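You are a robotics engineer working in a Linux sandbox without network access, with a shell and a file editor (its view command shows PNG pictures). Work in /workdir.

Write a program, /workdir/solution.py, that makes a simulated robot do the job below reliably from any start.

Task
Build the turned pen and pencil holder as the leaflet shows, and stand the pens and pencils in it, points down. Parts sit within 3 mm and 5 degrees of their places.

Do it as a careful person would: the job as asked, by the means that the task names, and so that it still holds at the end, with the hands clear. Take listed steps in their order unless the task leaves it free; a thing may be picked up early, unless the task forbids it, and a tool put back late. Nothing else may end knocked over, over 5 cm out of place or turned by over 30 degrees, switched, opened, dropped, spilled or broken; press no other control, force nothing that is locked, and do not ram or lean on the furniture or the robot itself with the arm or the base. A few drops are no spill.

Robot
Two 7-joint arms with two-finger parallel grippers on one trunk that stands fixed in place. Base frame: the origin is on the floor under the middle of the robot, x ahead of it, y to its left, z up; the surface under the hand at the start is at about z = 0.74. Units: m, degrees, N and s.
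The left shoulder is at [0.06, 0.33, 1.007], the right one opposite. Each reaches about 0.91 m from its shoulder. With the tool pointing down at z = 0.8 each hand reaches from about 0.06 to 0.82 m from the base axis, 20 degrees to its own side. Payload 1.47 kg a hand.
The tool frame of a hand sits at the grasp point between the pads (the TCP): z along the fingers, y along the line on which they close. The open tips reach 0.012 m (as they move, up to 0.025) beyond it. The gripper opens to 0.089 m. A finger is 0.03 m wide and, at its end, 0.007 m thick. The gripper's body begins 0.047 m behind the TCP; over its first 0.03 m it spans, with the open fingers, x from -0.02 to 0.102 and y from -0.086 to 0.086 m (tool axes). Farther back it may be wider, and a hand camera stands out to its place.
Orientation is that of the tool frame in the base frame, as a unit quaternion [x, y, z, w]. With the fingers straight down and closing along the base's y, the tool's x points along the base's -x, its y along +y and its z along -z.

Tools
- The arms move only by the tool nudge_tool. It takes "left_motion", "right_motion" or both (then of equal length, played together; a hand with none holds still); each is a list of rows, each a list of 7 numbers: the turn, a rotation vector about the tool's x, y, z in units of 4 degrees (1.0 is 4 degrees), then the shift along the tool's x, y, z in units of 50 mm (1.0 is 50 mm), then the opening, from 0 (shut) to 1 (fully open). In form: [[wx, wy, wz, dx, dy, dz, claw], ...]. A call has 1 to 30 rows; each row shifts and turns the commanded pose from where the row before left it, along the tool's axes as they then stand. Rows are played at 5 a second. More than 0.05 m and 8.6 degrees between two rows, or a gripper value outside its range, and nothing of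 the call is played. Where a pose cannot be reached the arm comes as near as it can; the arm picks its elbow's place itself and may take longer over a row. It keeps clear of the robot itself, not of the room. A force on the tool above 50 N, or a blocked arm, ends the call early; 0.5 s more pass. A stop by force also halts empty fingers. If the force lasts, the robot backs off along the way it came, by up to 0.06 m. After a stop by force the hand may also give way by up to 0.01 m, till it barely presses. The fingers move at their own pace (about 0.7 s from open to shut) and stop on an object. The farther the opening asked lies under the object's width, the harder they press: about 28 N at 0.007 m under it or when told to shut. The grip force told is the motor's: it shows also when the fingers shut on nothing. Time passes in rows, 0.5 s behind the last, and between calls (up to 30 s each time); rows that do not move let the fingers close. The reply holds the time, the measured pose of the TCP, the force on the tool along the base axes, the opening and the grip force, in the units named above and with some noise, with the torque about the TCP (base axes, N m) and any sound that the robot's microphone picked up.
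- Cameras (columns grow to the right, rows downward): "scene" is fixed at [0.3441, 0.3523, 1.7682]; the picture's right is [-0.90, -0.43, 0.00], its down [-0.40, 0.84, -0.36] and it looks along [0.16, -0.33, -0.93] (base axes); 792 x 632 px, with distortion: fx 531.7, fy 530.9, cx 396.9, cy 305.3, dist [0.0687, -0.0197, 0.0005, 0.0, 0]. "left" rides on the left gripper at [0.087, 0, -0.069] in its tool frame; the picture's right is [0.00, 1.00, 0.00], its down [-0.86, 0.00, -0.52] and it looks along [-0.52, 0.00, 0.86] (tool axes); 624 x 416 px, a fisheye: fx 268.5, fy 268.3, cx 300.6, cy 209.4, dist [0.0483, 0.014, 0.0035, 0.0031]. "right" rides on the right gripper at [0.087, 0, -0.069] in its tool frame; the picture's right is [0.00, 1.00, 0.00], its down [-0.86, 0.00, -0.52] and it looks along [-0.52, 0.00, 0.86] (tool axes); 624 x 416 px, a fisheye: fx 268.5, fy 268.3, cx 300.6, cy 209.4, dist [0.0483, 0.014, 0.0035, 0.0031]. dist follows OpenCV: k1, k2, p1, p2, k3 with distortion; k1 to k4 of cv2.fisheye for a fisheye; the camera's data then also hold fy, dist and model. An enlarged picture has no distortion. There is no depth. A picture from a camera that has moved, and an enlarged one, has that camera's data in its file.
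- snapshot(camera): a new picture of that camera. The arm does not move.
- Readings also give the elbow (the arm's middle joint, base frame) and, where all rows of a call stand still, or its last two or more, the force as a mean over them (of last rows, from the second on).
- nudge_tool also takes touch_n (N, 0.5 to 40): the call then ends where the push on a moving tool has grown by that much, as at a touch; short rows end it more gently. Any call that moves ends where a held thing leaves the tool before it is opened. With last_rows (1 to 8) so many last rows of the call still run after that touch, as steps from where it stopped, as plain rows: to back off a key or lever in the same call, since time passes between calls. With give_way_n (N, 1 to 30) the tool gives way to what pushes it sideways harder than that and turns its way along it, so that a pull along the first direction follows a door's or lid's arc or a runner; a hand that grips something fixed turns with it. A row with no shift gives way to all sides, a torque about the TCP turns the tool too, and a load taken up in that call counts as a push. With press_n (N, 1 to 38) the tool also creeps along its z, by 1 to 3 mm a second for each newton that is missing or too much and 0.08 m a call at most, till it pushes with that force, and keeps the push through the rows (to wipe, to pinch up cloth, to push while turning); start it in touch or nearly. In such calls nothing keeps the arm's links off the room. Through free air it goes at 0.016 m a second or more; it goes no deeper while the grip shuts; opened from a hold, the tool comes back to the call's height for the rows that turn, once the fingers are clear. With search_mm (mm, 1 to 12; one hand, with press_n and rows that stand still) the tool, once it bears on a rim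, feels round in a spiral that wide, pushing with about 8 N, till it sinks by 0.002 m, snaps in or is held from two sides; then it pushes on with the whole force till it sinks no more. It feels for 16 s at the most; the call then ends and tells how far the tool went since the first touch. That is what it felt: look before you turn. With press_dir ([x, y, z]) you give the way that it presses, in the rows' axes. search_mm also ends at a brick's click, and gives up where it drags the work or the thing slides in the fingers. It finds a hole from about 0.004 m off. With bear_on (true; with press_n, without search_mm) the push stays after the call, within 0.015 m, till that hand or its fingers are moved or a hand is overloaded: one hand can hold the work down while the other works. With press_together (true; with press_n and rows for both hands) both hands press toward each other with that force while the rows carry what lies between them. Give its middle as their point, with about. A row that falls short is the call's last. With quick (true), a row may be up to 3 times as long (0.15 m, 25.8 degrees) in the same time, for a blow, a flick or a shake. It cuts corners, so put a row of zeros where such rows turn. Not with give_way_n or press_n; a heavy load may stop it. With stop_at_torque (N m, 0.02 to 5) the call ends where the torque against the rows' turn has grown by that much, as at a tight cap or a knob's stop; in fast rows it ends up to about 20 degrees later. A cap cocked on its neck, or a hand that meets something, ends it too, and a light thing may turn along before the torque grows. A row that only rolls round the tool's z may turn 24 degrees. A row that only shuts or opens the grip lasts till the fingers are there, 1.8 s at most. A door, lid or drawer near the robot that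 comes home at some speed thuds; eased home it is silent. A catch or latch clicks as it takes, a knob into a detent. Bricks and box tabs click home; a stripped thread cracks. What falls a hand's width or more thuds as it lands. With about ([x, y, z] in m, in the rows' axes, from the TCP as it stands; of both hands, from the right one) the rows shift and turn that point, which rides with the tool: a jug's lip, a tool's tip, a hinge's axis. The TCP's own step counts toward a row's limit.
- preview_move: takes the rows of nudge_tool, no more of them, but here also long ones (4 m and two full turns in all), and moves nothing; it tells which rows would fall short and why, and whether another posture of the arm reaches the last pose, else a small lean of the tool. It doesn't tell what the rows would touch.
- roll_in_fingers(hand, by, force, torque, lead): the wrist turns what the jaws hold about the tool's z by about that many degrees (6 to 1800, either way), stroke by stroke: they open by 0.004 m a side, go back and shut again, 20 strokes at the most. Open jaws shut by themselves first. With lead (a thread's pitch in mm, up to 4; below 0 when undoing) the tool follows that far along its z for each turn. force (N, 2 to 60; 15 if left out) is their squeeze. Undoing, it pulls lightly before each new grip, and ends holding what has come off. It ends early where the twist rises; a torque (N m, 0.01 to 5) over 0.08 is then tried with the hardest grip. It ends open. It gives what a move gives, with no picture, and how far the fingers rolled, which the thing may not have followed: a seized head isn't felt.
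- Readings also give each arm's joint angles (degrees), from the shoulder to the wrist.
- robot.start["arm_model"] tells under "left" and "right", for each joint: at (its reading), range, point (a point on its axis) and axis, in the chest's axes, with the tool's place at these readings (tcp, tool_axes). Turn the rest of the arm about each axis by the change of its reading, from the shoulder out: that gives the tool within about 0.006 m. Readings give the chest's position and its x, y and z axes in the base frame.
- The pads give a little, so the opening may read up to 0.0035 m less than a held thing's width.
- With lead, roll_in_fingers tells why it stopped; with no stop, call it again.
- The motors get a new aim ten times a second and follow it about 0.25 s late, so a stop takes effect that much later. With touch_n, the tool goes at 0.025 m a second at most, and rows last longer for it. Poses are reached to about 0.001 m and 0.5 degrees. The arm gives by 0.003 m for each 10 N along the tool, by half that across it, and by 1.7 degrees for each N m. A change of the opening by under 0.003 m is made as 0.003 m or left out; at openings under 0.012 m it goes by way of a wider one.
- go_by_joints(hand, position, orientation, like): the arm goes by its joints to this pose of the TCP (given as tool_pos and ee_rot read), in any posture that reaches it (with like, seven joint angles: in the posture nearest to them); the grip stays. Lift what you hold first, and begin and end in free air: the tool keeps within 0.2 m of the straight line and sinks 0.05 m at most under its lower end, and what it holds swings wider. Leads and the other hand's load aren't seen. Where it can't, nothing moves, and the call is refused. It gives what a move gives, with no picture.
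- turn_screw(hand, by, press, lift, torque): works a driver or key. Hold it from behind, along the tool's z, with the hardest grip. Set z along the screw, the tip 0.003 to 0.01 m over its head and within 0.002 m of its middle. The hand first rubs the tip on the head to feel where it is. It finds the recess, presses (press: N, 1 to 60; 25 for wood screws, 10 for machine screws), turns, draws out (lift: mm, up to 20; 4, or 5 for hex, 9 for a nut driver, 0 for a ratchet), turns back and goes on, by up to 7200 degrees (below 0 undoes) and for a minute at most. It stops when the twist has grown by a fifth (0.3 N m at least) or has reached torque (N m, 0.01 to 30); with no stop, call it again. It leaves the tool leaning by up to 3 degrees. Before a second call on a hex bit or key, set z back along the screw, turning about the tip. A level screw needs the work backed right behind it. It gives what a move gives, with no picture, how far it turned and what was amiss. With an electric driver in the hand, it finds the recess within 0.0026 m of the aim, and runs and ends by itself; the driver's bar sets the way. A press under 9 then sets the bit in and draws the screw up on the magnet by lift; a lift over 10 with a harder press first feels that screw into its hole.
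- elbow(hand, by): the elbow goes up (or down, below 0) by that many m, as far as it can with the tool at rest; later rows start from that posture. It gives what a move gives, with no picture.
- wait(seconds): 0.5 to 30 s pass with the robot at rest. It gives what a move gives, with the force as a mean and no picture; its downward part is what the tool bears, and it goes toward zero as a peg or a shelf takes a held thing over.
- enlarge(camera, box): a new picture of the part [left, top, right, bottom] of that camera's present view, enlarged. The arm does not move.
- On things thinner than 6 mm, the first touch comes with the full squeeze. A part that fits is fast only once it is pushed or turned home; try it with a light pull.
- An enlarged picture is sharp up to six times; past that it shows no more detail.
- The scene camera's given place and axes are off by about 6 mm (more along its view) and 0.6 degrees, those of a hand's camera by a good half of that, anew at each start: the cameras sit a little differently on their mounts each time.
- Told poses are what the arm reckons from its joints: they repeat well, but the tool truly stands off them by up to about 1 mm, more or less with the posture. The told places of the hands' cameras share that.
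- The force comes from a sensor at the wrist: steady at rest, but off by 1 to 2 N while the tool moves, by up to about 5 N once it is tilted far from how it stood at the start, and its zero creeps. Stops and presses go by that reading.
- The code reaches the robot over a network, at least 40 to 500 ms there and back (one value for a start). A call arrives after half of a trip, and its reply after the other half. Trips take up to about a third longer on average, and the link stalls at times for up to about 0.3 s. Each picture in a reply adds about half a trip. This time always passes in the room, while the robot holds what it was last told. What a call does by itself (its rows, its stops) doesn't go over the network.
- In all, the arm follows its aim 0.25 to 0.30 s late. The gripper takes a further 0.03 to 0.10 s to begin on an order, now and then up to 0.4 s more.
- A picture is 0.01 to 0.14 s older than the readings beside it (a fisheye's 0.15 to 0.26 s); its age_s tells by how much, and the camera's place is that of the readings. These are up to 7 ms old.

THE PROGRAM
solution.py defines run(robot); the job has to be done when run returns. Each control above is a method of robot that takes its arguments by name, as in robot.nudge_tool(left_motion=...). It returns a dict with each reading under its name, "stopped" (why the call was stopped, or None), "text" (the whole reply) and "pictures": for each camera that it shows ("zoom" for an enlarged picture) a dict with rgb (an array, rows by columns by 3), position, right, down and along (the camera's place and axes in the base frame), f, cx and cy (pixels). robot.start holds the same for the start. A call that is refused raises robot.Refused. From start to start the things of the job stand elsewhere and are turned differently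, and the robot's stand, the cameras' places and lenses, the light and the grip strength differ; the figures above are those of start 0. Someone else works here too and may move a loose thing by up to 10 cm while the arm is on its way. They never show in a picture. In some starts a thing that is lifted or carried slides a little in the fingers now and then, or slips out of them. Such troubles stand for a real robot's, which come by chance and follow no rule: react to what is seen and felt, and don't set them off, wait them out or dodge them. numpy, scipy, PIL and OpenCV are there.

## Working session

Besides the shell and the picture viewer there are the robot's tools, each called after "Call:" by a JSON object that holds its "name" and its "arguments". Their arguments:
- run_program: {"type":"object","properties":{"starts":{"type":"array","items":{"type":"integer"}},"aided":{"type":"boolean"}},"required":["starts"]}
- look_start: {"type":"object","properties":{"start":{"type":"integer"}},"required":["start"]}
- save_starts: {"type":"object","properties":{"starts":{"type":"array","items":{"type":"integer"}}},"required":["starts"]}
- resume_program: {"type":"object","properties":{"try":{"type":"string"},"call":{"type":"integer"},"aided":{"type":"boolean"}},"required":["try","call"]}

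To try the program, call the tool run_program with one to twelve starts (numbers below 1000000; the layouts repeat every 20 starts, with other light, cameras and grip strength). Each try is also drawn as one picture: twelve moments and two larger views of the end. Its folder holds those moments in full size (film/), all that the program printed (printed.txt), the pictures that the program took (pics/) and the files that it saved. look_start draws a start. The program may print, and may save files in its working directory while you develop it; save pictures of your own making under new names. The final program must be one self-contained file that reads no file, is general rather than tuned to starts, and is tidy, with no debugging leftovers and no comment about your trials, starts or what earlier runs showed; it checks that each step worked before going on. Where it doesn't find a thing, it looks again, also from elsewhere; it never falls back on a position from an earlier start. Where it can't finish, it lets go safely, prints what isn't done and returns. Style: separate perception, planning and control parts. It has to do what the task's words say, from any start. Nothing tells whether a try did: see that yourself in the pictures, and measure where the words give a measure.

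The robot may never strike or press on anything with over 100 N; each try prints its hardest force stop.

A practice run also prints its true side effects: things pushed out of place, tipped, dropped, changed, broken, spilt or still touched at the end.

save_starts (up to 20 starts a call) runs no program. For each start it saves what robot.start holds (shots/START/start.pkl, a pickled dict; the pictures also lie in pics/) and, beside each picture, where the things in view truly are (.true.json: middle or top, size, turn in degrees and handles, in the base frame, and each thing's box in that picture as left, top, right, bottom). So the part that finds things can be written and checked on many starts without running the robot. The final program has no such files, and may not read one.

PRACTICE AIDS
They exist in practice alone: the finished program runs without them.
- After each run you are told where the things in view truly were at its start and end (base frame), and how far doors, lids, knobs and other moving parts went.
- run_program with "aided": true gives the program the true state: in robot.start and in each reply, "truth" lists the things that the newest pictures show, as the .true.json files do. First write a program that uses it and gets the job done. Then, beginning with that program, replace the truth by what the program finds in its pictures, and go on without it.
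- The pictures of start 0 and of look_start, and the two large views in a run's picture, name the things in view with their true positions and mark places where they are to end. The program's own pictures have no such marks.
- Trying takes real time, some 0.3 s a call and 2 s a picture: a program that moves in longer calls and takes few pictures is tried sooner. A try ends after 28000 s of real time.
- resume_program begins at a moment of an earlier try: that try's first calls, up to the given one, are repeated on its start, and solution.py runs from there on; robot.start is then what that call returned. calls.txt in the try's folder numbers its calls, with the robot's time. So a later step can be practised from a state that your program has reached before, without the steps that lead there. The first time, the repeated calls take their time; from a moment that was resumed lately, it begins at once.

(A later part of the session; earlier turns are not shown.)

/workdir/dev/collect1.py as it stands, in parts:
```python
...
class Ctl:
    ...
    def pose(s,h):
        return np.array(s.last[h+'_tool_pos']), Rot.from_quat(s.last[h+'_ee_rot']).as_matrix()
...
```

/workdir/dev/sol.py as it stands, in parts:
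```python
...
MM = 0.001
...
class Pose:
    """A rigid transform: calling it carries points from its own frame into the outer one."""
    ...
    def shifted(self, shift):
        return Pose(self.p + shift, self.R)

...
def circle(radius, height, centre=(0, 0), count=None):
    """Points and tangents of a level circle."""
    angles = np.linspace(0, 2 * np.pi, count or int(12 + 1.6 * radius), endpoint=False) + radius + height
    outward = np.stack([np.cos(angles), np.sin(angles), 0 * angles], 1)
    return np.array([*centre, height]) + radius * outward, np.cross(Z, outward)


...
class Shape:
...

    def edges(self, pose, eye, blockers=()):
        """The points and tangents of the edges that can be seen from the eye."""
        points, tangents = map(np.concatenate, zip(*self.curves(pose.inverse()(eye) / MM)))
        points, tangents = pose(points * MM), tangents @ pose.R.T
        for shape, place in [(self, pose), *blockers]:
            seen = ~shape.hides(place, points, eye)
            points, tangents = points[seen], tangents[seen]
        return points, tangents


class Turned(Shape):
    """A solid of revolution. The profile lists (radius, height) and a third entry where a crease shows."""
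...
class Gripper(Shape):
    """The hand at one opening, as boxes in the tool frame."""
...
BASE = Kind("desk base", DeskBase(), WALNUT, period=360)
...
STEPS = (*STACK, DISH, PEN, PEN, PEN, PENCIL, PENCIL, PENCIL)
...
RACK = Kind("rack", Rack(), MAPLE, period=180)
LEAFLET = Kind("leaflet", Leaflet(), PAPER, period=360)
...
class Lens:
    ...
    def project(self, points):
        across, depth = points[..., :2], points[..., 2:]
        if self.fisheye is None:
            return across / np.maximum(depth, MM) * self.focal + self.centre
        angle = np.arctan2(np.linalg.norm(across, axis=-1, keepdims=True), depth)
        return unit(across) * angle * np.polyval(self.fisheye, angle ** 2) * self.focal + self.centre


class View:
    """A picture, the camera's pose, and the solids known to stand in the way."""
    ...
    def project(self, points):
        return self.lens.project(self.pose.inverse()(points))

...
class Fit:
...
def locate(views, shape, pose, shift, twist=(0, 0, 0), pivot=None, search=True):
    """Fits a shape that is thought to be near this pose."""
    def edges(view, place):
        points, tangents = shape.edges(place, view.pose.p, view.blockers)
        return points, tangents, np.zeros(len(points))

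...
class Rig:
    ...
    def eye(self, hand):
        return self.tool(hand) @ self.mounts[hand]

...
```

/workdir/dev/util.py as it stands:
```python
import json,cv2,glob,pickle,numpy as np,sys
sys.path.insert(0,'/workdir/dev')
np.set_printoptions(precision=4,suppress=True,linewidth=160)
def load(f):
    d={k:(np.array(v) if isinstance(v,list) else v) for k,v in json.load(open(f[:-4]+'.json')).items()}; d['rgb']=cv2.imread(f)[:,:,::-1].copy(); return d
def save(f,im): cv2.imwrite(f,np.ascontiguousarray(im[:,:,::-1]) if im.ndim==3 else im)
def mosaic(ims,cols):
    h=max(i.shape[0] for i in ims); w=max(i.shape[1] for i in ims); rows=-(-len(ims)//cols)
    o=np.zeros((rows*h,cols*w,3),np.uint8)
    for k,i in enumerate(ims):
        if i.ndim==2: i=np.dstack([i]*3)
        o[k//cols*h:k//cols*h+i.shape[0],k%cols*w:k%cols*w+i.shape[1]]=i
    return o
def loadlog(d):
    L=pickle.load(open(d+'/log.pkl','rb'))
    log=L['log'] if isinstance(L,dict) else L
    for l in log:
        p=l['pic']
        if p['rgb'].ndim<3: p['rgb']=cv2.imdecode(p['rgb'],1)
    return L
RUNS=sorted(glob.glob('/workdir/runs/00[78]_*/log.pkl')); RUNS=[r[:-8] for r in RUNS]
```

```bash
cd /workdir; sed -n '/PLAN red band/,$p' runs/012_start0/trace.txt | cut -c1-170; grep -E "CONTACT|SEATED" runs/012_start0/trace.txt | head -6
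```

```text
#93 PLAN red band [0.43, 0.39, 0.74] (4.8, 'left', 'tilt 20', 'az 70') 0.5s
  #94 move l 513.7mm err [-0.4, -0.2, 0.7] 0.3 F [0.3, 0.0, 0.0]   [-31, -39, 2, 140, 19, 54, -36]
  #98 move l 298.8mm err [0.46, 0.18, -0.16] 0.29 F [0.3, 0.2, 0.1]   [-77, -14, 76, 154, -15, 23, 83]
  #99 fit red band q 0.09 n 394 moved [7.51, -11.64, 1.73] lean 0.0 TRUTH d=[-10.4, 79.1, -1.3] tilt 0
#99 SETBACK left the red band isn't where it was
  #101 move l 50.2mm err [0.06, -0.12, -0.06] 0.29 F [0.5, 0.3, 0.0]   
  #102 move l 251.1mm err [-0.3, -0.2, -0.3] 0.35 F [0.4, -0.1, 0.2]   [-17, -40, -8, 140, 9, 52, -29]
  #105 move l 281.5mm err [0.1, -0.3, -0.3] 0.24 F [0.3, 0.0, -0.1]   [-8, -28, 22, 131, 11, 45, -2]
  #106 move r 281.7mm err [-0.1, 0.0, -0.5] 0.32 F [0.3, 0.4, -0.1]   [-13, -29, 26, 131, 14, 46, -4]
  #108 fit leaflet q 0.46 n 378 moved [-7.64, 1.08, 0.0] lean 0.0 
  #108 fit rack q 0.37 n 595 moved [5.69, -0.87, 0.0] lean 0.0 TRUTH d=[0.2, 1.1, 0.0] tilt 0
  #109 fit red band q 0.6 n 393 moved [-1.57, 0.92, -1.02] lean 0.0 TRUTH d=[0.9, -2.1, -1.0] tilt 0
  #110 fit grooved cup rim q 0.59 n 278 moved [-4.91, 3.52, -1.75] lean 0.0 TRUTH d=[-0.9, 0.0, -1.2] tilt 0
  #111 fit drilled top q 0.72 n 465 moved [-1.43, -0.74, -0.25] lean 0.0 TRUTH d=[-0.4, -0.2, -0.7] tilt 0 dyaw -0.2
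  #111 fit drilled top q 0.72 n 465 moved [-1.43, -0.74, -0.25] lean 0.0 TRUTH d=[-0.4, -0.2, -0.7] tilt 0 dyaw -0.2
  #112 fit paper clip dish q 0.63 n 228 moved [0.18, 2.12, -0.33] lean 0.0 TRUTH d=[-0.3, 0.1, 0.2] tilt 0
#112 PLAN red band [0.45, 0.3, 0.74] (3.4, 'left', 'tilt 20', 'az -60') 0.6s
  #113 move r 281.6mm err [-0.4, -0.3, 0.1] 0.21 F [0.2, 0.2, -0.3]   [-22, -39, -5, 140, 12, 53, -31]
  #117 move l 304.6mm err [-0.29, 1.1, -0.02] 0.35 F [0.0, 0.0, 0.1]   [12, -2, -11, 151, 40, 26, -94]
  #118 fit red band q 0.66 n 395 moved [-1.12, 1.76, 0.64] lean 0.0 TRUTH d=[-0.2, -0.3, -0.4] tilt 0
  #119 move l 9.4mm err [0.03, 0.54, 0.14] 0.35 F [-0.1, 0.1, 0.2]   
  #120 move l 40.1mm err [0.23, 0.64, 0.24] 0.35 F [-0.1, -0.1, 0.3]  {'touch_n': 7} 
  #121 fit red band q 0.67 n 394 moved [0.07, 0.12, 0.07] lean 0.0 TRUTH d=[-0.1, -0.2, -0.3] tilt 0
  #123 move l 19.9mm err [-0.67, 1.04, -0.26] 0.3 F [0.2, -0.1, -0.1]   
  #124 fit red band q 0.71 n 388 moved [0.32, 0.09, 0.07] lean 0.35 TRUTH d=[0.3, 0.3, -0.6] tilt 0
  #125 move l 252.0mm err [-0.07, 0.57, -0.84] 0.24 F [0.2, 0.3, 0.1]   [31, 9, -3, 129, 5, 22, -10]
  #126 fit red band q 0.72 n 388 moved [-0.0, -0.0, 0.02] lean 0.17 TRUTH d=[0.0, 0.1, 0.2] tilt 0
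  #127 fit tall maple ring q 0.63 n 400 moved [-0.22, 0.11, 0.06] lean 0.0 TRUTH d=[-0.2, -0.3, 0.6] tilt 0
  #128 move l 75.4mm err [0.3, 0.81, -0.08] 0.22 F [0.1, -0.1, 0.1]   
  #129 fit red band q 0.7 n 388 moved [0.02, -0.01, 0.02] lean 0.15 TRUTH d=[0.1, -0.5, 0.0] tilt 0
  #130 move l 3.1mm err [0.3, 0.79, -0.26] 0.2 F [0.3, -0.2, 0.1]   
  #131 move l 12.8mm err [0.1, 0.29, 2.84] 0.26 F [-0.8, 1.1, 3.7]  {'touch_n': 14} 
#131 CONTACT left [0.1, 0.29, -0.16] F [-0.8, 1.1, 3.7]
  #132 move l 0.3mm err [-0.0, 0.29, -0.06] 0.2 F [0.3, 0.0, 0.8]   
  #134 move l 50.1mm err [-0.2, 0.09, 0.24] 0.2 F [0.4, 0.2, 0.0]   
  #135 fit red band q 0.7 n 396 moved [0.06, -0.36, 0.12] lean 0.53 TRUTH d=[-0.2, -0.6, 0.2] tilt 0
#135 SEATED left [0.06, -0.36, 0.12] 0.53
#135 PLAN grooved cup rim [0.41, 0.06, 0.74] (0.8, 'right', 'tilt 15', 'az 70') 0.6s
  #136 move l 506.3mm err [0.0, -0.1, 0.5] 0.25 F [0.4, -0.1, 0.3]   [-1, -42, -20, 140, -5, 52, -17]
  #140 move r 599.0mm err [-0.38, 0.22, -0.16] 0.16 F [0.2, 0.6, -0.4]   [23, 17, 23, 130, -1, 20, -24]
  #141 fit grooved cup rim q 0.74 n 275 moved [0.95, -0.25, 1.23] lean 0.0 TRUTH d=[0.0, -0.2, -0.0] tilt 0
  #142 move r 8.7mm err [-0.03, 0.47, 0.61] 0.16 F [0.1, 0.4, -0.3]   
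  #143 move r 40.6mm err [-0.53, 0.17, 0.21] 0.16 F [0.1, 0.7, -0.2]  {'touch_n': 7} 
  #144 fit grooved cup rim q 0.7 n 273 moved [-0.18, 0.09, 0.32] lean 0.0 TRUTH d=[-0.1, -0.1, 0.3] tilt 0
  #146 move r 19.6mm err [-0.53, -0.03, 0.41] 0.16 F [0.0, 0.5, -1.0]   
  #147 fit grooved cup rim q 0.67 n 269 moved [-0.22, 0.08, 0.01] lean 0.06 TRUTH d=[-0.5, -0.3, 0.3] tilt 0
  #148 move r 182.9mm err [-0.51, -0.2, 1.02] 0.27 F [0.1, 0.6, -0.7]   [22, 15, 12, 116, -4, 35, 0]
  #149 fit grooved cup rim q 0.68 n 269 moved [0.02, 0.03, 0.04] lean 0.28 TRUTH d=[0.4, 0.2, -0.2] tilt 0
  #150 fit red band q 0.71 n 404 moved [-0.06, 0.66, -0.16] lean 0.0 TRUTH d=[-0.2, -0.0, 0.0] tilt 0
  #151 move r 78.0mm err [-0.65, 0.18, 1.23] 0.29 F [0.1, 0.9, -0.7]   
  #152 fit grooved cup rim q 0.71 n 269 moved [0.01, -0.01, -0.02] lean 0.29 TRUTH d=[0.2, 0.2, -0.3] tilt 0
  #153 move r 4.3mm err [-0.36, 0.07, 1.21] 0.3 F [0.1, 0.7, -0.4]   
  #154 move r 14.2mm err [-0.36, -0.13, 2.81] 0.3 F [-0.9, 0.1, 2.2]  {'touch_n': 14} 
#154 CONTACT right [-0.36, -0.13, -0.19] F [-0.9, 0.1, 2.2]
  #155 move r 0.4mm err [-0.26, 0.07, 0.61] 0.3 F [0.1, 0.5, -0.7]   
  #157 move r 49.6mm err [-1.16, 0.17, 1.01] 0.3 F [0.1, 0.6, -0.4]   
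  #158 fit grooved cup rim q 0.75 n 275 moved [-0.62, 0.01, -0.13] lean 0.15 TRUTH d=[0.1, -0.0, 0.4] tilt 0
#158 SEATED right [-0.62, 0.01, -0.13] 0.15
#158 PLAN drilled top [0.5, -0.2, 0.74] (1.2, 'right', 'tilt 20', 'az -25') 1.4s
  #160 move r 268.9mm err [-0.6, 0.2, 0.54] 0.29 F [0.1, 0.6, -0.4]   [26, 3, -7, 141, -33, 25, 73]
  #161 fit drilled top q 0.68 n 429 moved [-0.2, 0.24, 0.07] lean 0.0 TRUTH d=[-0.6, -0.0, -0.7] tilt 0 dyaw -0.4
  #162 move r 10.5mm err [-1.21, -0.14, 0.46] 0.26 F [0.1, 0.5, -0.5]   
  #163 move r 40.5mm err [-0.31, -0.24, -0.24] 0.26 F [0.0, 0.6, -0.3]  {'touch_n': 7} 
  #164 fit drilled top q 0.69 n 370 moved [0.19, 0.05, 0.21] lean 0.0 TRUTH d=[-0.4, 0.0, -0.5] tilt 0 dyaw -0.3
  #166 move r 19.9mm err [-1.11, -0.54, -0.14] 0.26 F [0.0, 0.7, -1.0]   
  #167 fit drilled top q 0.67 n 276 moved [-0.21, -0.61, 0.25] lean 0.4 TRUTH d=[-0.4, -0.7, 0.6] tilt 0 dyaw -0.3
  #168 move r 222.3mm err [-0.35, -0.8, 0.39] 0.22 F [0.2, 0.6, -0.8]   [19, 11, 12, 116, 10, 34, -28]
  #169 fit drilled top q 0.67 n 277 moved [-0.03, 0.04, 0.04] lean 0.31 TRUTH d=[0.5, 0.1, -0.2] tilt 0 dyaw -0.2
  #170 fit desk base q 0.59 n 121 moved [0.72, -1.36, -0.39] lean 0.0 TRUTH d=[0.5, -0.4, 0.3] tilt 0 dyaw -0.0
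  #171 fit grooved cup rim q 0.77 n 262 moved [-0.38, 1.11, 0.11] lean 0.0 TRUTH d=[0.5, -0.3, 0.1] tilt 0
  #172 move r 74.7mm err [-0.66, -0.32, 0.11] 0.11 F [0.0, 0.6, -1.0]   
  #173 fit drilled top q 0.64 n 276 moved [0.03, 0.01, 0.04] lean 0.08 TRUTH d=[-0.1, 0.4, 0.3] tilt 0 dyaw -0.1
  #174 move r 3.2mm err [-0.66, -0.32, 0.55] 0.1 F [0.0, 0.4, -0.9]   
  #175 move r 20.6mm err [-0.56, 0.18, 1.55] 0.1 F [0.2, 0.7, -0.7]  {'touch_n': 14} 
#175 CONTACT right [-0.56, 0.18, -1.45] F [0.2, 0.7, -0.7]
  #176 move r 1.6mm err [-0.46, 0.18, 1.45] 0.1 F [0.1, 0.6, -1.0]   
  #178 move r 48.7mm err [-0.46, 0.38, 1.85] 0.21 F [0.0, 0.7, -0.6]   
  #179 fit drilled top q 0.69 n 377 moved [-0.38, 0.06, -1.67] lean 0.18 TRUTH d=[0.1, -0.2, 0.4] tilt 0 dyaw -0.1
#179 SEATED right [-0.38, 0.06, -1.67] 0.18
#179 PLAN paper clip dish [0.73, -0.13, 0.74] (0.6, 'right', 'tilt 20', 'az 20') 1.5s
  #181 move r 254.7mm err [-0.03, 0.58, 1.29] 0.11 F [0.1, 0.4, -0.6]   [17, 41, 0, 89, 3, 30, -6]
  #182 fit paper clip dish q 0.68 n 228 moved [0.25, -0.29, 0.15] lean 0.0 TRUTH d=[-0.1, -0.2, 0.3] tilt 0
  #183 move r 11.2mm err [0.02, 1.07, 2.04] 0.11 F [0.0, 0.5, -0.6]   
  #184 move r 42.0mm err [0.02, 1.47, 1.74] 0.11 F [0.0, 0.6, -0.6]  {'touch_n': 7} 
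  #185 fit paper clip dish q 0.7 n 226 moved [-0.04, 0.41, 0.15] lean 0.0 TRUTH d=[-0.1, 0.2, 0.5] tilt 0
  #187 move r 18.2mm err [0.02, 0.37, 1.54] 0.11 F [0.1, 0.6, -0.9]   
  #188 fit paper clip dish q 0.69 n 219 moved [-0.42, 0.91, 0.06] lean 0.27 TRUTH d=[-0.5, 0.0, 0.2] tilt 0
  #189 move r 224.3mm err [-0.15, 0.46, 1.09] 0.35 F [-0.1, 0.5, -0.9]   [11, 6, 13, 125, 13, 32, -33]
  #190 fit paper clip dish q 0.72 n 219 moved [0.02, 0.01, -0.03] lean 0.41 TRUTH d=[-0.7, 0.2, -0.5] tilt 0
  #191 fit desk base q 0.55 n 260 moved [-0.49, -0.68, -0.24] lean 0.0 TRUTH d=[-0.4, -0.0, 0.2] tilt 0 dyaw 0.0
  #192 move r 131.4mm err [-0.41, 1.08, 1.31] 0.46 F [-0.2, 0.6, -0.8]   
  #193 fit paper clip dish q 0.75 n 219 moved [0.02, 0.04, 0.01] lean 0.52 TRUTH d=[-0.5, -0.6, 0.0] tilt 0
  #194 move r 4.5mm err [-0.2, 0.88, 1.83] 0.28 F [-0.2, 0.7, -0.8]   
  #195 move r 15.9mm err [0.5, -0.02, 5.63] 0.32 F [-2.4, -1.8, 4.3]  {'touch_n': 14} 
#195 CONTACT right [0.5, -0.02, 2.63] F [-2.4, -1.8, 4.3]
  #196 move r 2.7mm err [0.4, 0.08, 2.63] 0.32 F [0.3, -1.6, 1.7]   
  #198 move r 48.1mm err [0.1, 0.48, 2.03] 0.47 F [-0.3, 0.7, -0.6]   
  #199 fit paper clip dish q 0.74 n 227 moved [1.09, 0.61, 2.67] lean 4.17 TRUTH d=[0.4, -0.0, 0.3] tilt 4
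#199 SEATED right [1.09, 0.61, 2.67] 4.17
#199 PLAN pen [0.62, -0.26, 0.75] (0.8, 'right', 'tilt 25', 'az 10') 0.5s
  #201 move r 231.1mm err [-0.51, 0.92, 1.93] 0.43 F [0.0, 0.6, -0.5]   [6, 4, 1, 124, 3, 26, -5]
  #202 fit pen q 0.63 n 143 moved [0.44, 0.29, 0.54] lean 0.99 TRUTH d=[-0.3, 0.1, 0.0] tilt 1
  #203 move r 11.7mm err [-0.15, 0.73, 1.31] 0.28 F [0.1, 0.5, -0.7]   
  #204 move r 41.3mm err [0.35, 1.03, 1.91] 0.28 F [-0.1, 0.5, -0.7]  {'touch_n': 7} 
  #205 fit pen q 0.65 n 141 moved [0.55, 0.0, 0.29] lean 0.94 TRUTH d=[0.2, 0.1, 0.3] tilt 1
  #207 move r 58.1mm err [-0.05, 1.23, 2.11] 0.28 F [0.2, 0.5, -0.8]   
  #208 fit pen q 0.63 n 176 moved [-0.0, -0.08, -0.58] lean 0.6 TRUTH d=[0.6, -0.1, -0.1] tilt 0
  #209 move r 317.3mm err [-0.28, 0.77, 3.02] 0.19 F [0.1, 0.4, -0.9]   [25, 6, 16, 102, -13, 49, 27]
  #210 fit pen q 0.66 n 176 moved [-0.06, -0.1, -0.23] lean 0.12 TRUTH d=[0.2, 0.5, -0.0] tilt 0
  #211 fit drilled top q 0.68 n 456 moved [0.57, 1.03, 0.8] lean 0.18 TRUTH d=[0.1, 0.1, 1.0] tilt 0 dyaw -0.1
  #212 move r 49.4mm err [-0.12, 0.3, 3.14] 0.18 F [-0.1, 0.5, -0.7]   
  #213 fit pen q 0.64 n 176 moved [-0.05, -0.01, -0.17] lean 0.14 TRUTH d=[-0.0, -0.2, -0.1] tilt 0
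  #214 move r 6.0mm err [-0.29, 0.35, 2.77] 0.19 F [-0.1, 0.6, -0.7]   
  #215 move r 32.8mm err [-0.39, 0.85, 3.67] 0.19 F [0.1, 0.5, -0.9]  {'touch_n': 5} 
  #216 move r 78.7mm err [-0.49, 0.35, 3.77] 0.19 F [-0.1, 0.4, -0.8]  {'touch_n': 5} 
  #217 STOPPED stopped in row 13 (right hand): the force on the tool changed by as much as was asked; the commanded pose now 
  #217 move r 14.8mm err [0.11, 0.95, 8.07] 0.25 F [-0.1, 0.4, -0.1] NOT OK {'touch_n': 5} 
#217 CONTACT right [0.11, 0.95, 5.07] F [-0.1, 0.4, -0.1]
  #218 move r 5.2mm err [1.01, 1.25, 4.97] 0.67 F [-0.1, 0.5, 5.1]   
  #220 move r 45.0mm err [0.01, -0.15, 0.37] 0.35 F [0.0, 0.4, -0.9]   
  #221 fit pen q 0.69 n 87 moved [3.96, 2.89, 5.38] lean 1.23 TRUTH d=[1.8, 0.4, 0.3] tilt 1
#221 SEATED right [3.96, 2.89, 5.38] 1.23
#221 PLAN pen [0.7, -0.25, 0.75] (0.5, 'right', 'tilt 25', 'az 10') 0.8s
  #223 move r 326.2mm err [-0.51, 0.42, 0.03] 0.15 F [-0.2, 0.3, -0.6]   [-1, 18, 9, 106, -2, 31, -2]
  #224 fit pen q 0.62 n 144 moved [2.95, -4.34, 0.51] lean 0.94 TRUTH d=[-0.2, 0.1, -0.0] tilt 1
  #225 move r 10.8mm err [-0.33, 0.53, 0.04] 0.26 F [0.1, 0.4, -0.8]   
  #226 move r 40.0mm err [0.47, -0.07, 0.04] 0.26 F [-0.1, 0.4, -0.7]  {'touch_n': 7} 
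  #227 fit pen q 0.64 n 143 moved [0.36, 0.56, -0.23] lean 1.17 TRUTH d=[-0.1, 0.4, -0.2] tilt 1
  #229 move r 59.8mm err [0.07, 0.13, 0.84] 0.26 F [0.1, 0.4, -1.1]   
  #230 fit pen q 0.64 n 177 moved [0.27, -0.4, -0.54] lean 1.4 TRUTH d=[0.4, -0.7, -0.2] tilt 1
  #231 move r 299.5mm err [-0.3, 0.67, 0.36] 0.27 F [0.1, 0.2, -1.2]   [11, 6, 22, 103, 1, 48, -9]
  #232 fit pen q 0.64 n 177 moved [-0.08, -0.05, 0.02] lean 0.23 TRUTH d=[0.4, 0.4, -0.6] tilt 0
  #233 fit drilled top q 0.71 n 428 moved [0.28, 0.92, -0.34] lean 0.18 TRUTH d=[0.4, 0.0, 0.7] tilt 0 dyaw -0.2
  #234 move r 48.0mm err [-0.31, 0.64, 0.23] 0.21 F [0.0, 0.3, -1.0]   
  #235 fit pen q 0.63 n 177 moved [-0.12, 0.06, -0.18] lean 0.16 TRUTH d=[-0.1, 0.2, -0.3] tilt 0
  #236 move r 3.1mm err [-0.37, 0.58, 0.65] 0.23 F [-0.1, 0.4, -1.0]   
  #237 move r 30.7mm err [-0.87, 0.68, 1.05] 0.16 F [0.1, 0.3, -1.1]  {'touch_n': 5} 
  #238 move r 76.1mm err [0.03, 0.38, 0.95] 0.16 F [0.1, 0.4, -0.9]  {'touch_n': 5} 
  #239 STOPPED stopped in row 10 (right hand): the force on the tool changed by as much as was asked; the commanded pose now 
  #239 move r 12.0mm err [-0.17, 0.58, 8.25] 0.16 F [0.0, 0.4, -0.3] NOT OK {'touch_n': 5} 
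#239 CONTACT right [-0.17, 0.58, 5.25] F [0.0, 0.4, -0.3]
  #240 move r 5.3mm err [0.83, 0.78, 5.25] 0.31 F [-0.3, 0.5, 5.2]   
  #242 move r 44.7mm err [0.23, -0.72, 0.05] 0.41 F [-0.2, 0.5, -1.0]   
  #243 fit pen q 0.7 n 89 moved [4.96, 3.79, 5.24] lean 1.92 TRUTH d=[2.4, 1.0, -0.1] tilt 1
#243 SEATED right [4.96, 3.79, 5.24] 1.92
#243 PLAN pen [0.78, -0.26, 0.75] (0.3, 'right', 'tilt 20', 'az 10') 0.8s
  #245 move r 329.3mm err [-0.12, -0.4, -0.41] 0.37 F [-0.1, 0.6, -0.9]   [0, 38, 7, 74, -4, 48, -3]
  #246 fit pen q 0.58 n 143 moved [1.6, -3.82, 0.52] lean 0.46 TRUTH d=[-1.0, 0.1, 0.0] tilt 1
  #247 move r 9.8mm err [-0.43, -0.25, -0.33] 0.37 F [0.2, 0.5, -0.9]   
  #248 move r 39.7mm err [-0.43, 0.35, -0.83] 0.37 F [0.1, 0.3, -0.9]  {'touch_n': 7} 
  #249 fit pen q 0.66 n 142 moved [1.74, 0.58, -0.22] lean 1.2 TRUTH d=[-0.2, 0.5, -0.2] tilt 1
  #251 move r 60.6mm err [-0.13, -0.25, -0.43] 0.37 F [0.1, 0.6, -1.2]   
  #252 fit pen q 0.68 n 188 moved [0.18, -0.02, -0.53] lean 1.47 TRUTH d=[-0.0, -0.1, -0.6] tilt 1
  #253 move r 373.2mm err [-0.25, -0.74, -0.28] 0.05 F [0.0, 0.4, -0.9]   [21, 16, 17, 84, -7, 62, 8]
  #254 fit pen q 0.64 n 188 moved [-0.02, -0.08, 0.18] lean 0.04 TRUTH d=[0.3, -0.4, -0.4] tilt 0
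  #255 fit drilled top q 0.72 n 382 moved [0.37, 0.27, 0.46] lean 0.18 TRUTH d=[-0.2, -0.7, 1.1] tilt 0 dyaw 0.4
  #256 move r 68.3mm err [-0.79, -0.56, -0.21] 0.05 F [0.1, 0.4, -1.0]   
  #257 fit pen q 0.65 n 188 moved [0.02, 0.19, 0.25] lean 0.04 TRUTH d=[-0.1, -0.4, 0.2] tilt 0
  #258 move r 3.1mm err [-0.55, -0.1, -0.26] 0.05 F [-0.1, 0.3, -0.9]   
  #259 move r 29.7mm err [-0.35, 0.2, 0.34] 0.05 F [-0.2, 0.5, -1.2]  {'touch_n': 5} 
  #260 move r 75.3mm err [0.05, 0.6, 1.04] 0.05 F [-0.1, 0.4, -1.0]  {'touch_n': 5} 
  #261 STOPPED stopped in row 11 (right hand): the force on the tool changed by as much as was asked; the commanded pose now 
  #261 move r 12.1mm err [0.35, 1.0, 8.44] 0.24 F [0.0, 0.5, -0.4] NOT OK {'touch_n': 5} 
#261 CONTACT right [0.35, 1.0, 5.44] F [0.0, 0.5, -0.4]
  #262 move r 5.5mm err [0.55, 0.6, 5.34] 0.15 F [-0.2, 0.5, 4.5]   
  #264 move r 44.6mm err [-1.05, -0.1, -0.26] 0.29 F [-0.3, 0.3, -1.0]   
  #265 fit pen q 0.69 n 83 moved [2.64, 2.5, 6.3] lean 1.33 TRUTH d=[1.7, 0.8, 1.5] tilt 0
#265 SEATED right [2.64, 2.5, 6.3] 1.33
#265 PLAN pencil [0.66, -0.25, 0.75] (3.6, 'right', 'tilt 30', 'az 10') 1.1s
  #267 move r 304.5mm err [-0.76, -0.16, 0.1] 0.38 F [0.0, 0.6, -1.0]   [0, 8, 7, 119, 2, 24, -4]
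  #268 fit pencil q 0.71 n 123 moved [4.71, -3.02, 1.39] lean 1.57 TRUTH d=[1.5, -0.5, 1.4] tilt 1
  #269 move r 9.4mm err [-0.72, -0.2, 0.37] 0.38 F [-0.2, 0.5, -0.8]   
  #270 move r 40.4mm err [-1.12, -0.3, 0.27] 0.38 F [0.0, 0.5, -0.8]  {'touch_n': 7} 
  #271 fit pencil q 0.74 n 124 moved [0.34, -0.03, 0.71] lean 1.68 TRUTH d=[1.7, -0.6, 2.1] tilt 1
  #273 move r 59.5mm err [-0.42, 0.0, 0.17] 0.38 F [-0.1, 0.4, -1.0]   
  #274 fit pencil q 0.71 n 141 moved [-1.29, -0.32, 0.71] lean 1.14 TRUTH d=[0.8, -0.5, 2.5] tilt 1
  #275 move r 295.6mm err [-0.09, 0.3, 0.52] 0.32 F [-0.1, 0.3, -1.0]   [8, 4, 21, 100, 17, 54, -38]
  #276 fit pencil q 0.61 n 141 moved [-0.1, -0.0, -0.16] lean 0.27 TRUTH d=[1.1, 0.1, 1.9] tilt 0
  #277 fit drilled top q 0.73 n 383 moved [0.26, 0.33, -0.85] lean 0.18 TRUTH d=[0.0, -0.4, 0.3] tilt 0 dyaw 0.6
  #278 move r 65.9mm err [-1.13, 0.4, 0.51] 0.34 F [-0.1, 0.5, -1.2]   
  #279 fit pencil q 0.65 n 143 moved [1.56, 2.82, -1.16] lean 1.21 TRUTH d=[0.5, 2.1, 1.0] tilt 0
  #280 move r 2.7mm err [-0.27, 0.2, 0.03] 0.3 F [0.0, 0.5, -0.9]   
  #281 move r 30.0mm err [-1.07, 0.7, -0.07] 0.3 F [-0.1, 0.5, -1.1]  {'touch_n': 5} 
  #282 move r 74.9mm err [-1.37, 0.4, 0.33] 0.35 F [0.0, 0.4, -1.0]  {'touch_n': 5} 
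  #283 STOPPED stopped in row 7 (right hand): the force on the tool changed by as much as was asked; the commanded pose now l
  #283 move r 11.4mm err [-1.47, 0.3, 10.43] 0.3 F [0.0, 0.6, -0.2] NOT OK {'touch_n': 5} 
#283 CONTACT right [-1.47, 0.3, 7.43] F [0.0, 0.6, -0.2]
  #284 move r 7.6mm err [1.23, 1.3, 7.23] 0.57 F [-0.4, 0.6, 6.7]   
  #286 move r 42.7mm err [-0.17, 0.3, 0.53] 0.31 F [0.0, 0.6, -1.0]   
  #287 fit pencil q 0.69 n 89 moved [-1.13, 1.63, 7.44] lean 0.8 TRUTH d=[1.4, 0.9, 1.1] tilt 2
#287 SEATED right [-1.13, 1.63, 7.44] 0.8
#287 PLAN pencil [0.74, -0.25, 0.75] (3.8, 'right', 'tilt 25', 'az 10') 1.0s
  #289 move r 325.1mm err [1.04, 1.11, 0.24] 0.4 F [0.0, 0.6, -1.0]   [6, 25, 1, 92, 2, 38, -5]
  #290 fit pencil q 0.72 n 123 moved [2.49, -4.87, 1.46] lean 1.67 TRUTH d=[1.1, 0.0, 1.4] tilt 1
  #291 move r 9.7mm err [1.03, 0.69, 0.05] 0.4 F [0.0, 0.5, -0.9]   
  #292 move r 40.1mm err [1.13, 1.29, 0.15] 0.4 F [-0.1, 0.5, -0.8]  {'touch_n': 7} 
  #293 fit pencil q 0.75 n 124 moved [0.45, 0.19, 0.58] lean 1.66 TRUTH d=[1.6, 0.2, 2.0] tilt 1
  #295 move r 59.7mm err [1.13, 1.09, 0.45] 0.4 F [-0.1, 0.7, -1.1]   
  #296 fit pencil q 0.71 n 151 moved [-1.56, 0.33, 0.33] lean 1.19 TRUTH d=[0.7, -0.2, 2.4] tilt 1
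  #297 move r 358.0mm err [-0.2, 0.63, 0.07] 0.44 F [0.1, 0.5, -1.1]   [36, 15, 5, 80, -18, 67, 44]
  #298 fit pencil q 0.69 n 151 moved [-0.14, 0.35, -0.62] lean 0.21 TRUTH d=[0.5, -0.3, 2.2] tilt 0
  #299 fit drilled top q 0.69 n 332 moved [-1.26, -0.27, -0.09] lean 0.18 TRUTH d=[-0.2, 0.4, 0.2] tilt 0 dyaw -0.1
  #300 move r 81.8mm err [-0.13, 0.76, -0.25] 0.29 F [0.0, 0.7, -1.1]   
  #301 fit pencil q 0.7 n 150 moved [2.21, 0.28, -0.1] lean 0.66 TRUTH d=[1.3, -0.2, 1.4] tilt 0
  #302 move r 2.8mm err [-0.03, 0.23, 0.03] 0.29 F [0.0, 0.5, -1.0]   
  #303 move r 30.0mm err [-0.53, 0.83, -0.07] 0.35 F [0.0, 0.7, -1.1]  {'touch_n': 5} 
  #304 move r 74.9mm err [-0.43, 0.53, 0.13] 0.21 F [0.1, 0.5, -1.0]  {'touch_n': 5} 
  #305 STOPPED stopped in row 6 (right hand): the force on the tool changed by as much as was asked; the commanded pose now l
  #305 move r 11.2mm err [-0.13, 0.83, 10.93] 0.36 F [0.0, 0.4, -0.3] NOT OK {'touch_n': 5} 
#305 CONTACT right [-0.13, 0.83, 7.93] F [0.0, 0.4, -0.3]
  #306 move r 8.0mm err [0.27, 0.83, 7.63] 0.25 F [-0.5, 0.2, 7.9]   
  #308 move r 42.3mm err [-0.53, 0.33, 0.13] 0.28 F [-0.1, 0.5, -1.0]   
  #309 fit pencil q 0.74 n 89 moved [3.85, 0.93, 9.16] lean 1.52 TRUTH d=[1.5, -0.6, 2.9] tilt 1
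#309 SEATED right [3.85, 0.93, 9.16] 1.52
#309 PLAN pencil [0.82, -0.26, 0.75] (4.3, 'right', 'tilt 35', 'az 10') 0.5s
  #311 move r 353.2mm err [-0.83, -0.27, 0.18] 0.58 F [0.0, 0.6, -0.7]   [-2, 37, 9, 80, -4, 30, -3]
  #312 fit pencil q 0.61 n 122 moved [1.18, -1.46, -0.18] lean 0.7 TRUTH d=[0.7, 0.2, -0.2] tilt 1
  #313 move r 10.4mm err [-0.77, -0.29, -0.23] 0.58 F [-0.1, 0.5, -0.9]   
  #314 move r 39.8mm err [-1.67, 0.11, -0.13] 0.58 F [0.0, 0.5, -0.8]  {'touch_n': 7} 
  #315 fit pencil q 0.72 n 123 moved [1.17, 0.26, 1.83] lean 1.69 TRUTH d=[0.5, 0.2, 1.6] tilt 1
  #317 move r 60.0mm err [-1.57, -0.49, -0.23] 0.58 F [-0.1, 0.6, -0.9]   
  #318 fit pencil q 0.68 n 143 moved [-1.16, -0.07, 0.46] lean 1.22 TRUTH d=[-0.0, -0.3, 1.9] tilt 1
#318 SETBACK right the pencil can't be set down as it is held
  #320 move r 50.5mm err [-1.47, 0.11, -0.13] 0.58 F [0.1, 0.5, -1.0]   
  #321 move r 453.3mm err [-0.9, 0.6, 2.6] 0.43 F [0.1, 0.4, -0.9]   [-26, -39, -2, 139, 15, 54, -33]
  #324 move l 281.3mm err [-0.6, -0.9, -0.7] 0.35 F [-0.4, 0.2, 0.4]   [-8, -28, 22, 131, 11, 46, -2]
  #325 move r 281.4mm err [-0.7, 0.6, 0.1] 0.4 F [0.1, 0.5, -1.0]   [-16, -30, 28, 131, 17, 47, -6]
  #327 fit leaflet q 0.46 n 375 moved [-4.72, 1.24, 0.0] lean 0.0 
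  #327 fit rack q 0.23 n 600 moved [5.42, -6.8, 0.0] lean 0.0 TRUTH d=[-130.1, 290.2, 0.0] tilt 0
#327 PLAN pencil [0.82, -0.26, 0.75] (4.3, 'right', 'tilt 35', 'az 10') 0.5s
  #328 move l 282.1mm err [-0.6, 0.6, -0.4] 0.33 F [-0.1, -0.1, 0.2]   [-18, -40, -8, 140, 9, 53, -29]
  #331 move r 282.0mm err [-1.2, 0.5, 2.8] 0.47 F [-0.2, 0.5, -0.8]   [-25, -39, -2, 139, 14, 54, -33]
  #335 move r 466.8mm err [-0.23, 0.23, -0.22] 0.21 F [0.1, 0.4, -0.7]   [2, 36, 4, 81, 1, 28, -6]
  #336 fit pencil q 0.59 n 147 moved [2.93, -2.09, 0.3] lean 2.15 TRUTH d=[-0.1, -0.6, 0.2] tilt 4
  #337 move r 10.1mm err [0.14, -0.08, -0.42] 0.21 F [-0.1, 0.4, -0.7]   
  #338 move r 39.6mm err [0.04, -0.08, -0.82] 0.21 F [0.0, 0.5, -0.7]  {'touch_n': 7} 
  #339 fit pencil q 0.7 n 147 moved [1.86, 0.4, 2.11] lean 3.51 TRUTH d=[-0.1, -0.6, 2.3] tilt 4
  #341 move r 60.6mm err [-0.36, 0.22, -0.12] 0.21 F [-0.1, 0.4, -0.8]   
  #342 fit pencil q 0.7 n 141 moved [-0.05, 0.65, 0.07] lean 3.52 TRUTH d=[0.4, 0.0, 2.8] tilt 4
#342 SETBACK right the pencil can't be set down as it is held
  #344 move r 50.1mm err [-0.86, 0.32, -0.02] 0.21 F [0.0, 0.5, -1.0]   
  #345 move r 449.6mm err [-0.3, 0.6, -0.7] 0.32 F [-0.1, 0.4, -0.9]   [-21, -40, -5, 140, 11, 53, -31]
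  #348 move l 282.0mm err [0.1, 0.2, -0.4] 0.2 F [-0.6, 0.1, 0.0]   [-9, -28, 22, 131, 11, 46, -2]
  #349 move r 281.2mm err [-0.4, 0.2, -0.6] 0.15 F [-0.2, 0.5, -0.8]   [-12, -29, 25, 131, 14, 46, -4]
  #351 fit leaflet q 0.49 n 376 moved [-3.8, 1.52, 0.0] lean 0.0 
  #351 fit rack q 0.21 n 600 moved [7.4, 8.13, 0.0] lean 0.0 TRUTH d=[-128.1, 305.1, 0.0] tilt 0
#49 CONTACT left [0.17, 0.61, -0.61] F [-2.2, 1.8, 5.0]
#53 SEATED left [0.29, 0.01, -0.6] 0.4
#69 CONTACT left [-0.22, 0.49, -0.21] F [-1.6, 1.6, 5.4]
#73 SEATED left [-0.25, -0.1, 0.08] 0.59
#89 CONTACT left [0.71, 0.37, -0.17] F [-0.7, 0.2, 3.6]
#93 SEATED left [-0.06, 0.54, -0.27] 0.4
```

```bash
cd /workdir; cat > dev/mos.py <<'E'
import sys,glob; sys.path.insert(0,'/workdir/dev')
from util import *
d=glob.glob('/workdir/runs/%s*'%sys.argv[1])[0]; S=int(sys.argv[2]); cols=int(sys.argv[3]); ims=[]
for n in sys.argv[4:]:
    for f in sorted(glob.glob(d+'/fit_%03d_*.jpg'%int(n)))[:2]:
        im=cv2.imread(f); k=S/max(im.shape[:2]); ims.append(cv2.resize(im,None,fx=k,fy=k,interpolation=cv2.INTER_AREA))
cv2.imwrite('/workdir/dev/a.png',mosaic(ims,cols))
E
python3 dev/mos.py 012_start0 620 3 193 199 179 274 309 299
```

```text
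(no output)
```

View /workdir/dev/a.png

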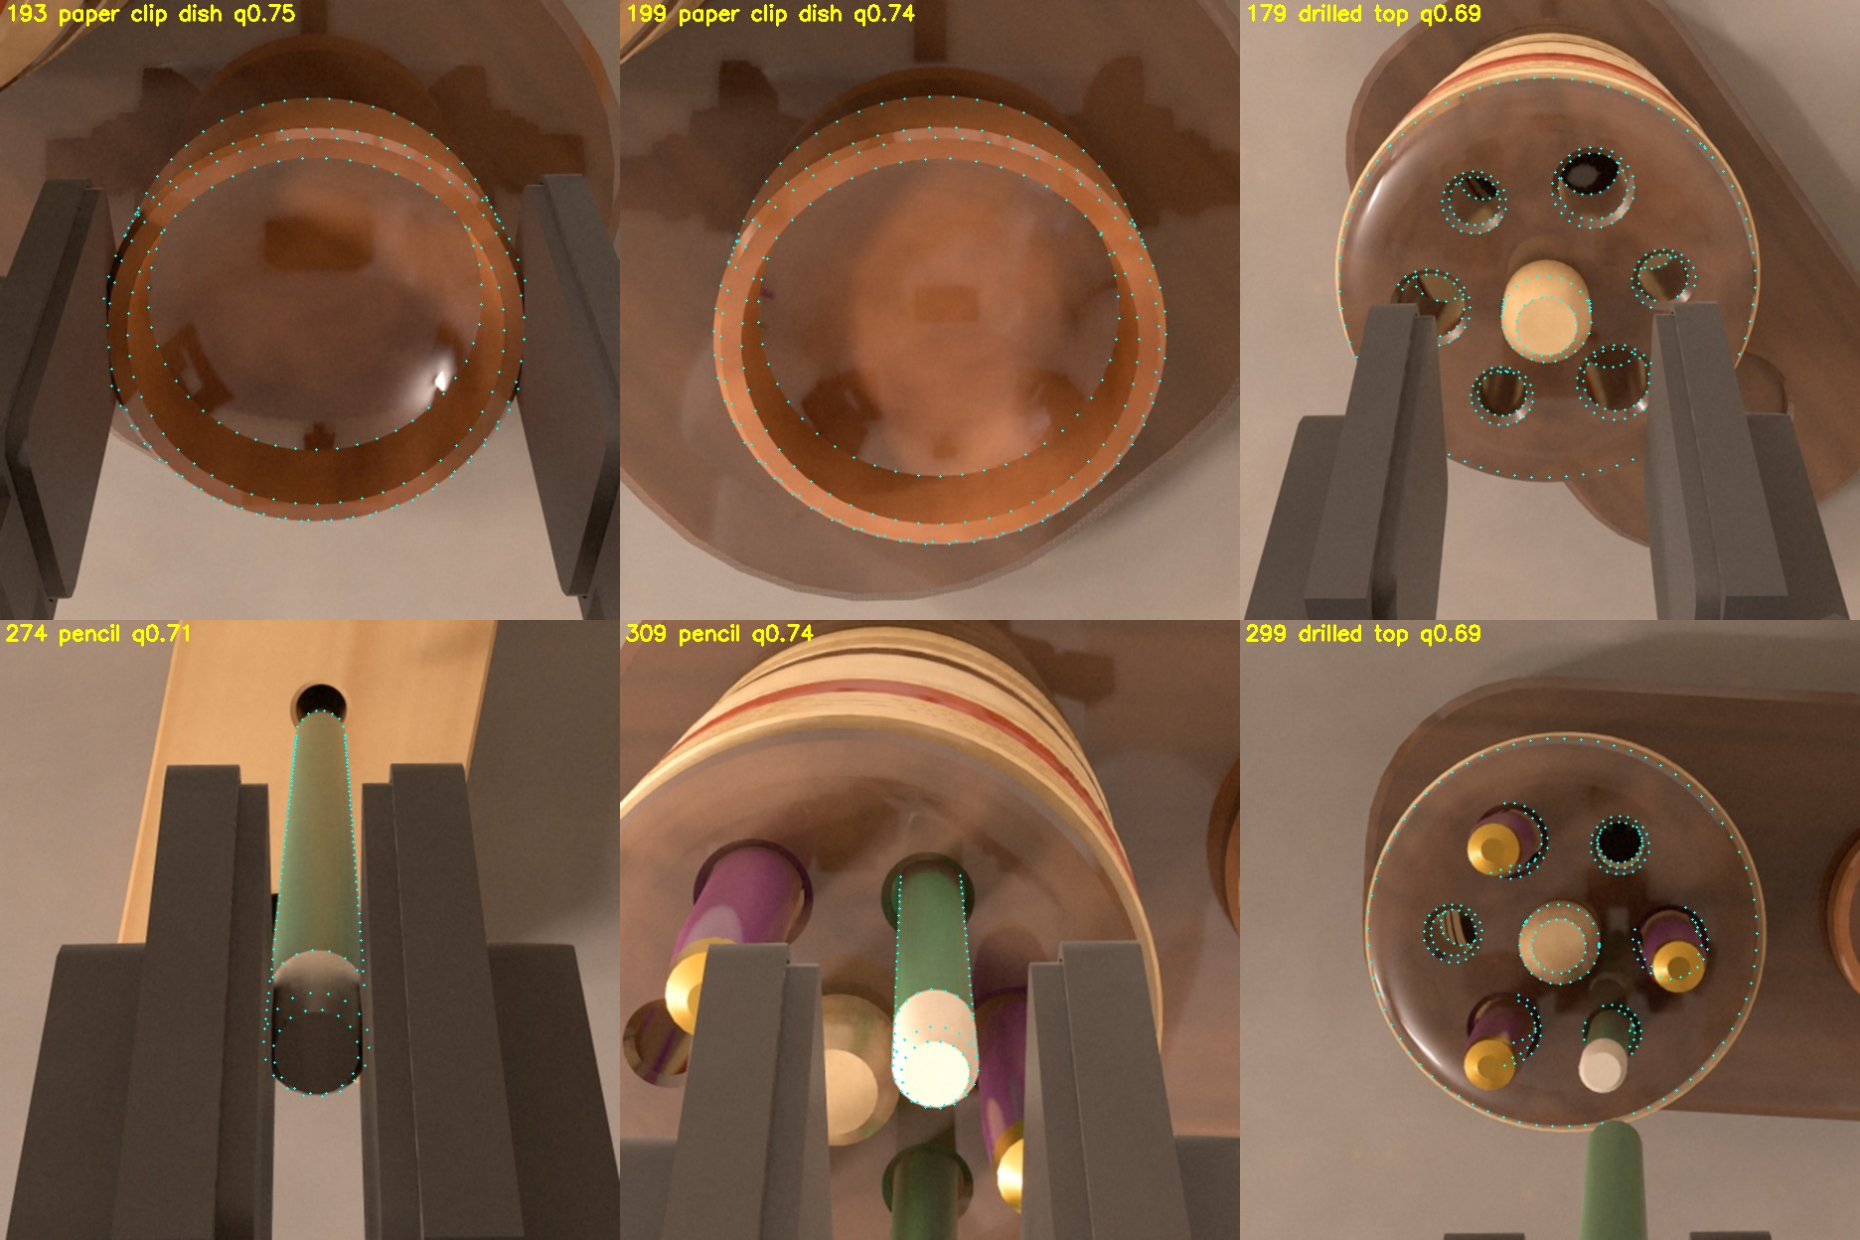

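```bash
cd /workdir; ls runs/012_start0/pics | sed -n '1,6p;150,156p'; cat > dev/refit.py <<'E'
import sys,glob; sys.path.insert(0,'/workdir/dev')
from util import *
from sol import *
KINDS={k.name:k for k in (BASE,*STEPS,RACK,LEAFLET)}
def records(run):
    d=glob.glob('/workdir/runs/%s*'%run)[0]; out=[]
    for f in pickle.load(open(d+'/fits.pkl','rb')):
        c=glob.glob(d+'/pics/%03d_*.png'%f['n'])
        if not c: continue
        f['file']=c[0]; out.append(f)
    return out
def view_of(f):
    bl=[(KINDS[n].shape if isinstance(n,str) else Gripper(n),Pose(p,R)) for n,p,R in f['blockers']]
    return View(load(f['file']),Pose(*f['cam']),bl)
def overlay(v,shape,pose,k=1):
    im=np.clip(255*(v.rgb/255)**0.75,0,255).astype(np.uint8); im=cv2.resize(im,None,fx=k,fy=k,interpolation=cv2.INTER_CUBIC)
    for u in v.project(shape.edges(pose,v.pose.p,v.blockers)[0]):
        if np.abs(u).max()<3000: cv2.circle(im,(int(round((u[0]+.5)*k-.5)),int(round((u[1]+.5)*k-.5))),1,(0,255,255),-1)
    return im
E
cat > dev/t19.py <<'E'
from refit import *
R=[f for f in records('012_start0') if f['name']=='pencil' and f['n'] in (268,271,287,290,293,309,312,315)]
V=[view_of(f) for f in R]
def shape(q): return Turned([(0,0),(0.3,0),(q[0],20,1),(q[0],q[1],1),(q[0],q[2],1),(q[3],160,1),(0,160)])
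def start(f):
    P=Pose(*f['fit']); z=0.770 if f['n'] in (287,309) else 0.746
    top=P(Z*0.16); eye=f['cam'][0]; k=(z+0.16-eye[2])/(top[2]-eye[2]); return P.shifted(eye+(top-eye)*k-top)
P=[start(f) for f in R]
def score(q):
    s=shape(q); return np.mean([locate([v],s,p,(1,1,0.2),(.5,.5,0),search=False).quality for v,p in zip(V,P)])
q=np.array([3.75,148,158.5,3.0]); best=score(q)
for it in range(3):
    for i,st in enumerate([.05,.4,.3,.1]):
        for m in (-3,-2,-1,1,2,3):
            t=q.copy(); t[i]+=m*st; sc=score(t)
            if sc>best: best,qb=sc,t
        q=qb if 'qb' in dir() else q
    print(q,best)
s=shape(q); ims=[]
for f,v,p in zip(R,V,P):
    fit=locate([v],s,p,(3,3,4),(1.5,1.5,0)); print(f['n'],fit.quality,(fit.pose.p-p.p)/MM)
    im=overlay(v,s,fit.pose,2); c=(v.project(fit.pose(Z*0.15))*2).astype(int); ims.append(im[max(c[1]-200,0):c[1]+200,max(c[0]-150,0):c[0]+150])
save('/workdir/dev/a.png',mosaic(ims,4))
E
python3 dev/t19.py
```

```text
000_left.json
000_left.png
000_right.json
000_right.png
000_scene.json
000_scene.png
220_zoom.png
223_zoom.json
223_zoom.png
225_zoom.json
225_zoom.png
226_zoom.json
226_zoom.png
[  3.9 146.8 159.4   3. ] 0.3373582076053303
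[  4.05 147.6  160.3    2.8 ] 0.352423898069933
[  4.05 147.6  159.7    2.5 ] 0.3590490808376026
287 0.4650404104604897 [0.3539 1.0503 2.1123]
290 0.3527213858873037 [ 1.2938  0.5966 -0.4919]
293 0.49945177730269325 [ 2.6476  0.3767 -0.688 ]
```

View /workdir/dev/a.png

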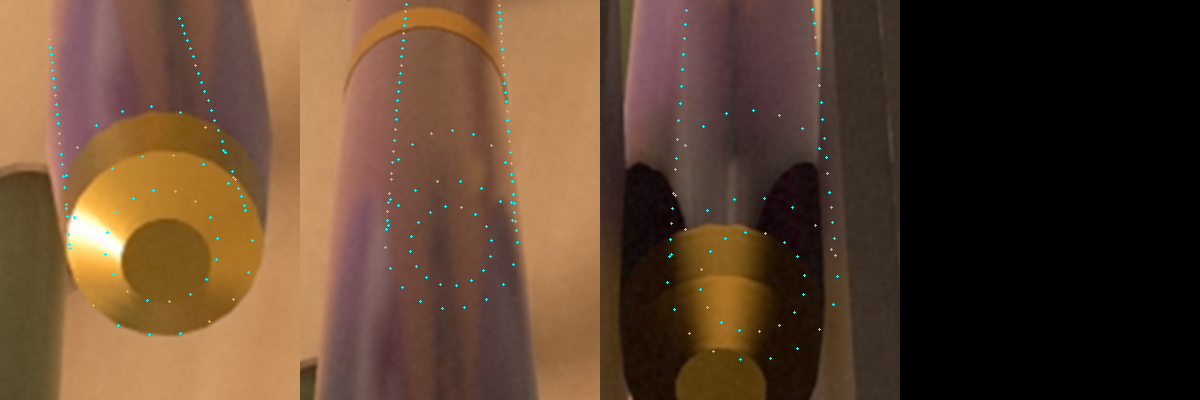

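```bash
cd /workdir; python3 - <<'E'
p='/workdir/dev/refit.py'; s=open(p).read()
s=s.replace("""    for f in pickle.load""","""    calls=[int(l.split()[0]) for l in open(d+'/calls.txt') if l.split()[-1] in('enlarge','snapshot')]
    files=[x for x in sorted(glob.glob(d+'/pics/*.png'),key=lambda x:int(x.split('/')[-1].split('_')[0])) if '/000_' not in x]
    assert len(calls)==len(files),(len(calls),len(files))
    M=dict(zip(calls,files))
    for f in pickle.load""").replace("""        c=glob.glob(d+'/pics/%03d_*.png'%f['n'])
        if not c: continue
        f['file']=c[0]; out.append(f)""","""        f['file']=M[f['n']]; out.append(f)""")
open(p,'w').write(s)
E
python3 dev/t19.py
```

```text
[  3.85 148.   158.2    3.  ] 0.7215799395065663
[  3.85 148.   158.2    3.  ] 0.7215799395065663
[  3.85 148.   158.2    3.  ] 0.7215799395065663
268 0.7336182526482825 [-0.5239 -0.1261  0.5332]
271 0.7487751755890578 [-0.5964 -0.1004  0.6491]
287 0.729471855571545 [-0.361  -0.7599  0.7061]
290 0.7380162056694312 [-0.5917 -0.078   0.7847]
293 0.7564607120936574 [-0.4698 -0.0354  0.7289]
309 0.7681497074669077 [ 0.5522 -0.0131  1.4358]
312 0.7277626199340075 [-0.0928 -0.0418  1.5341]
315 0.74006093680893 [-0.7117 -0.1233  1.1563]
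```

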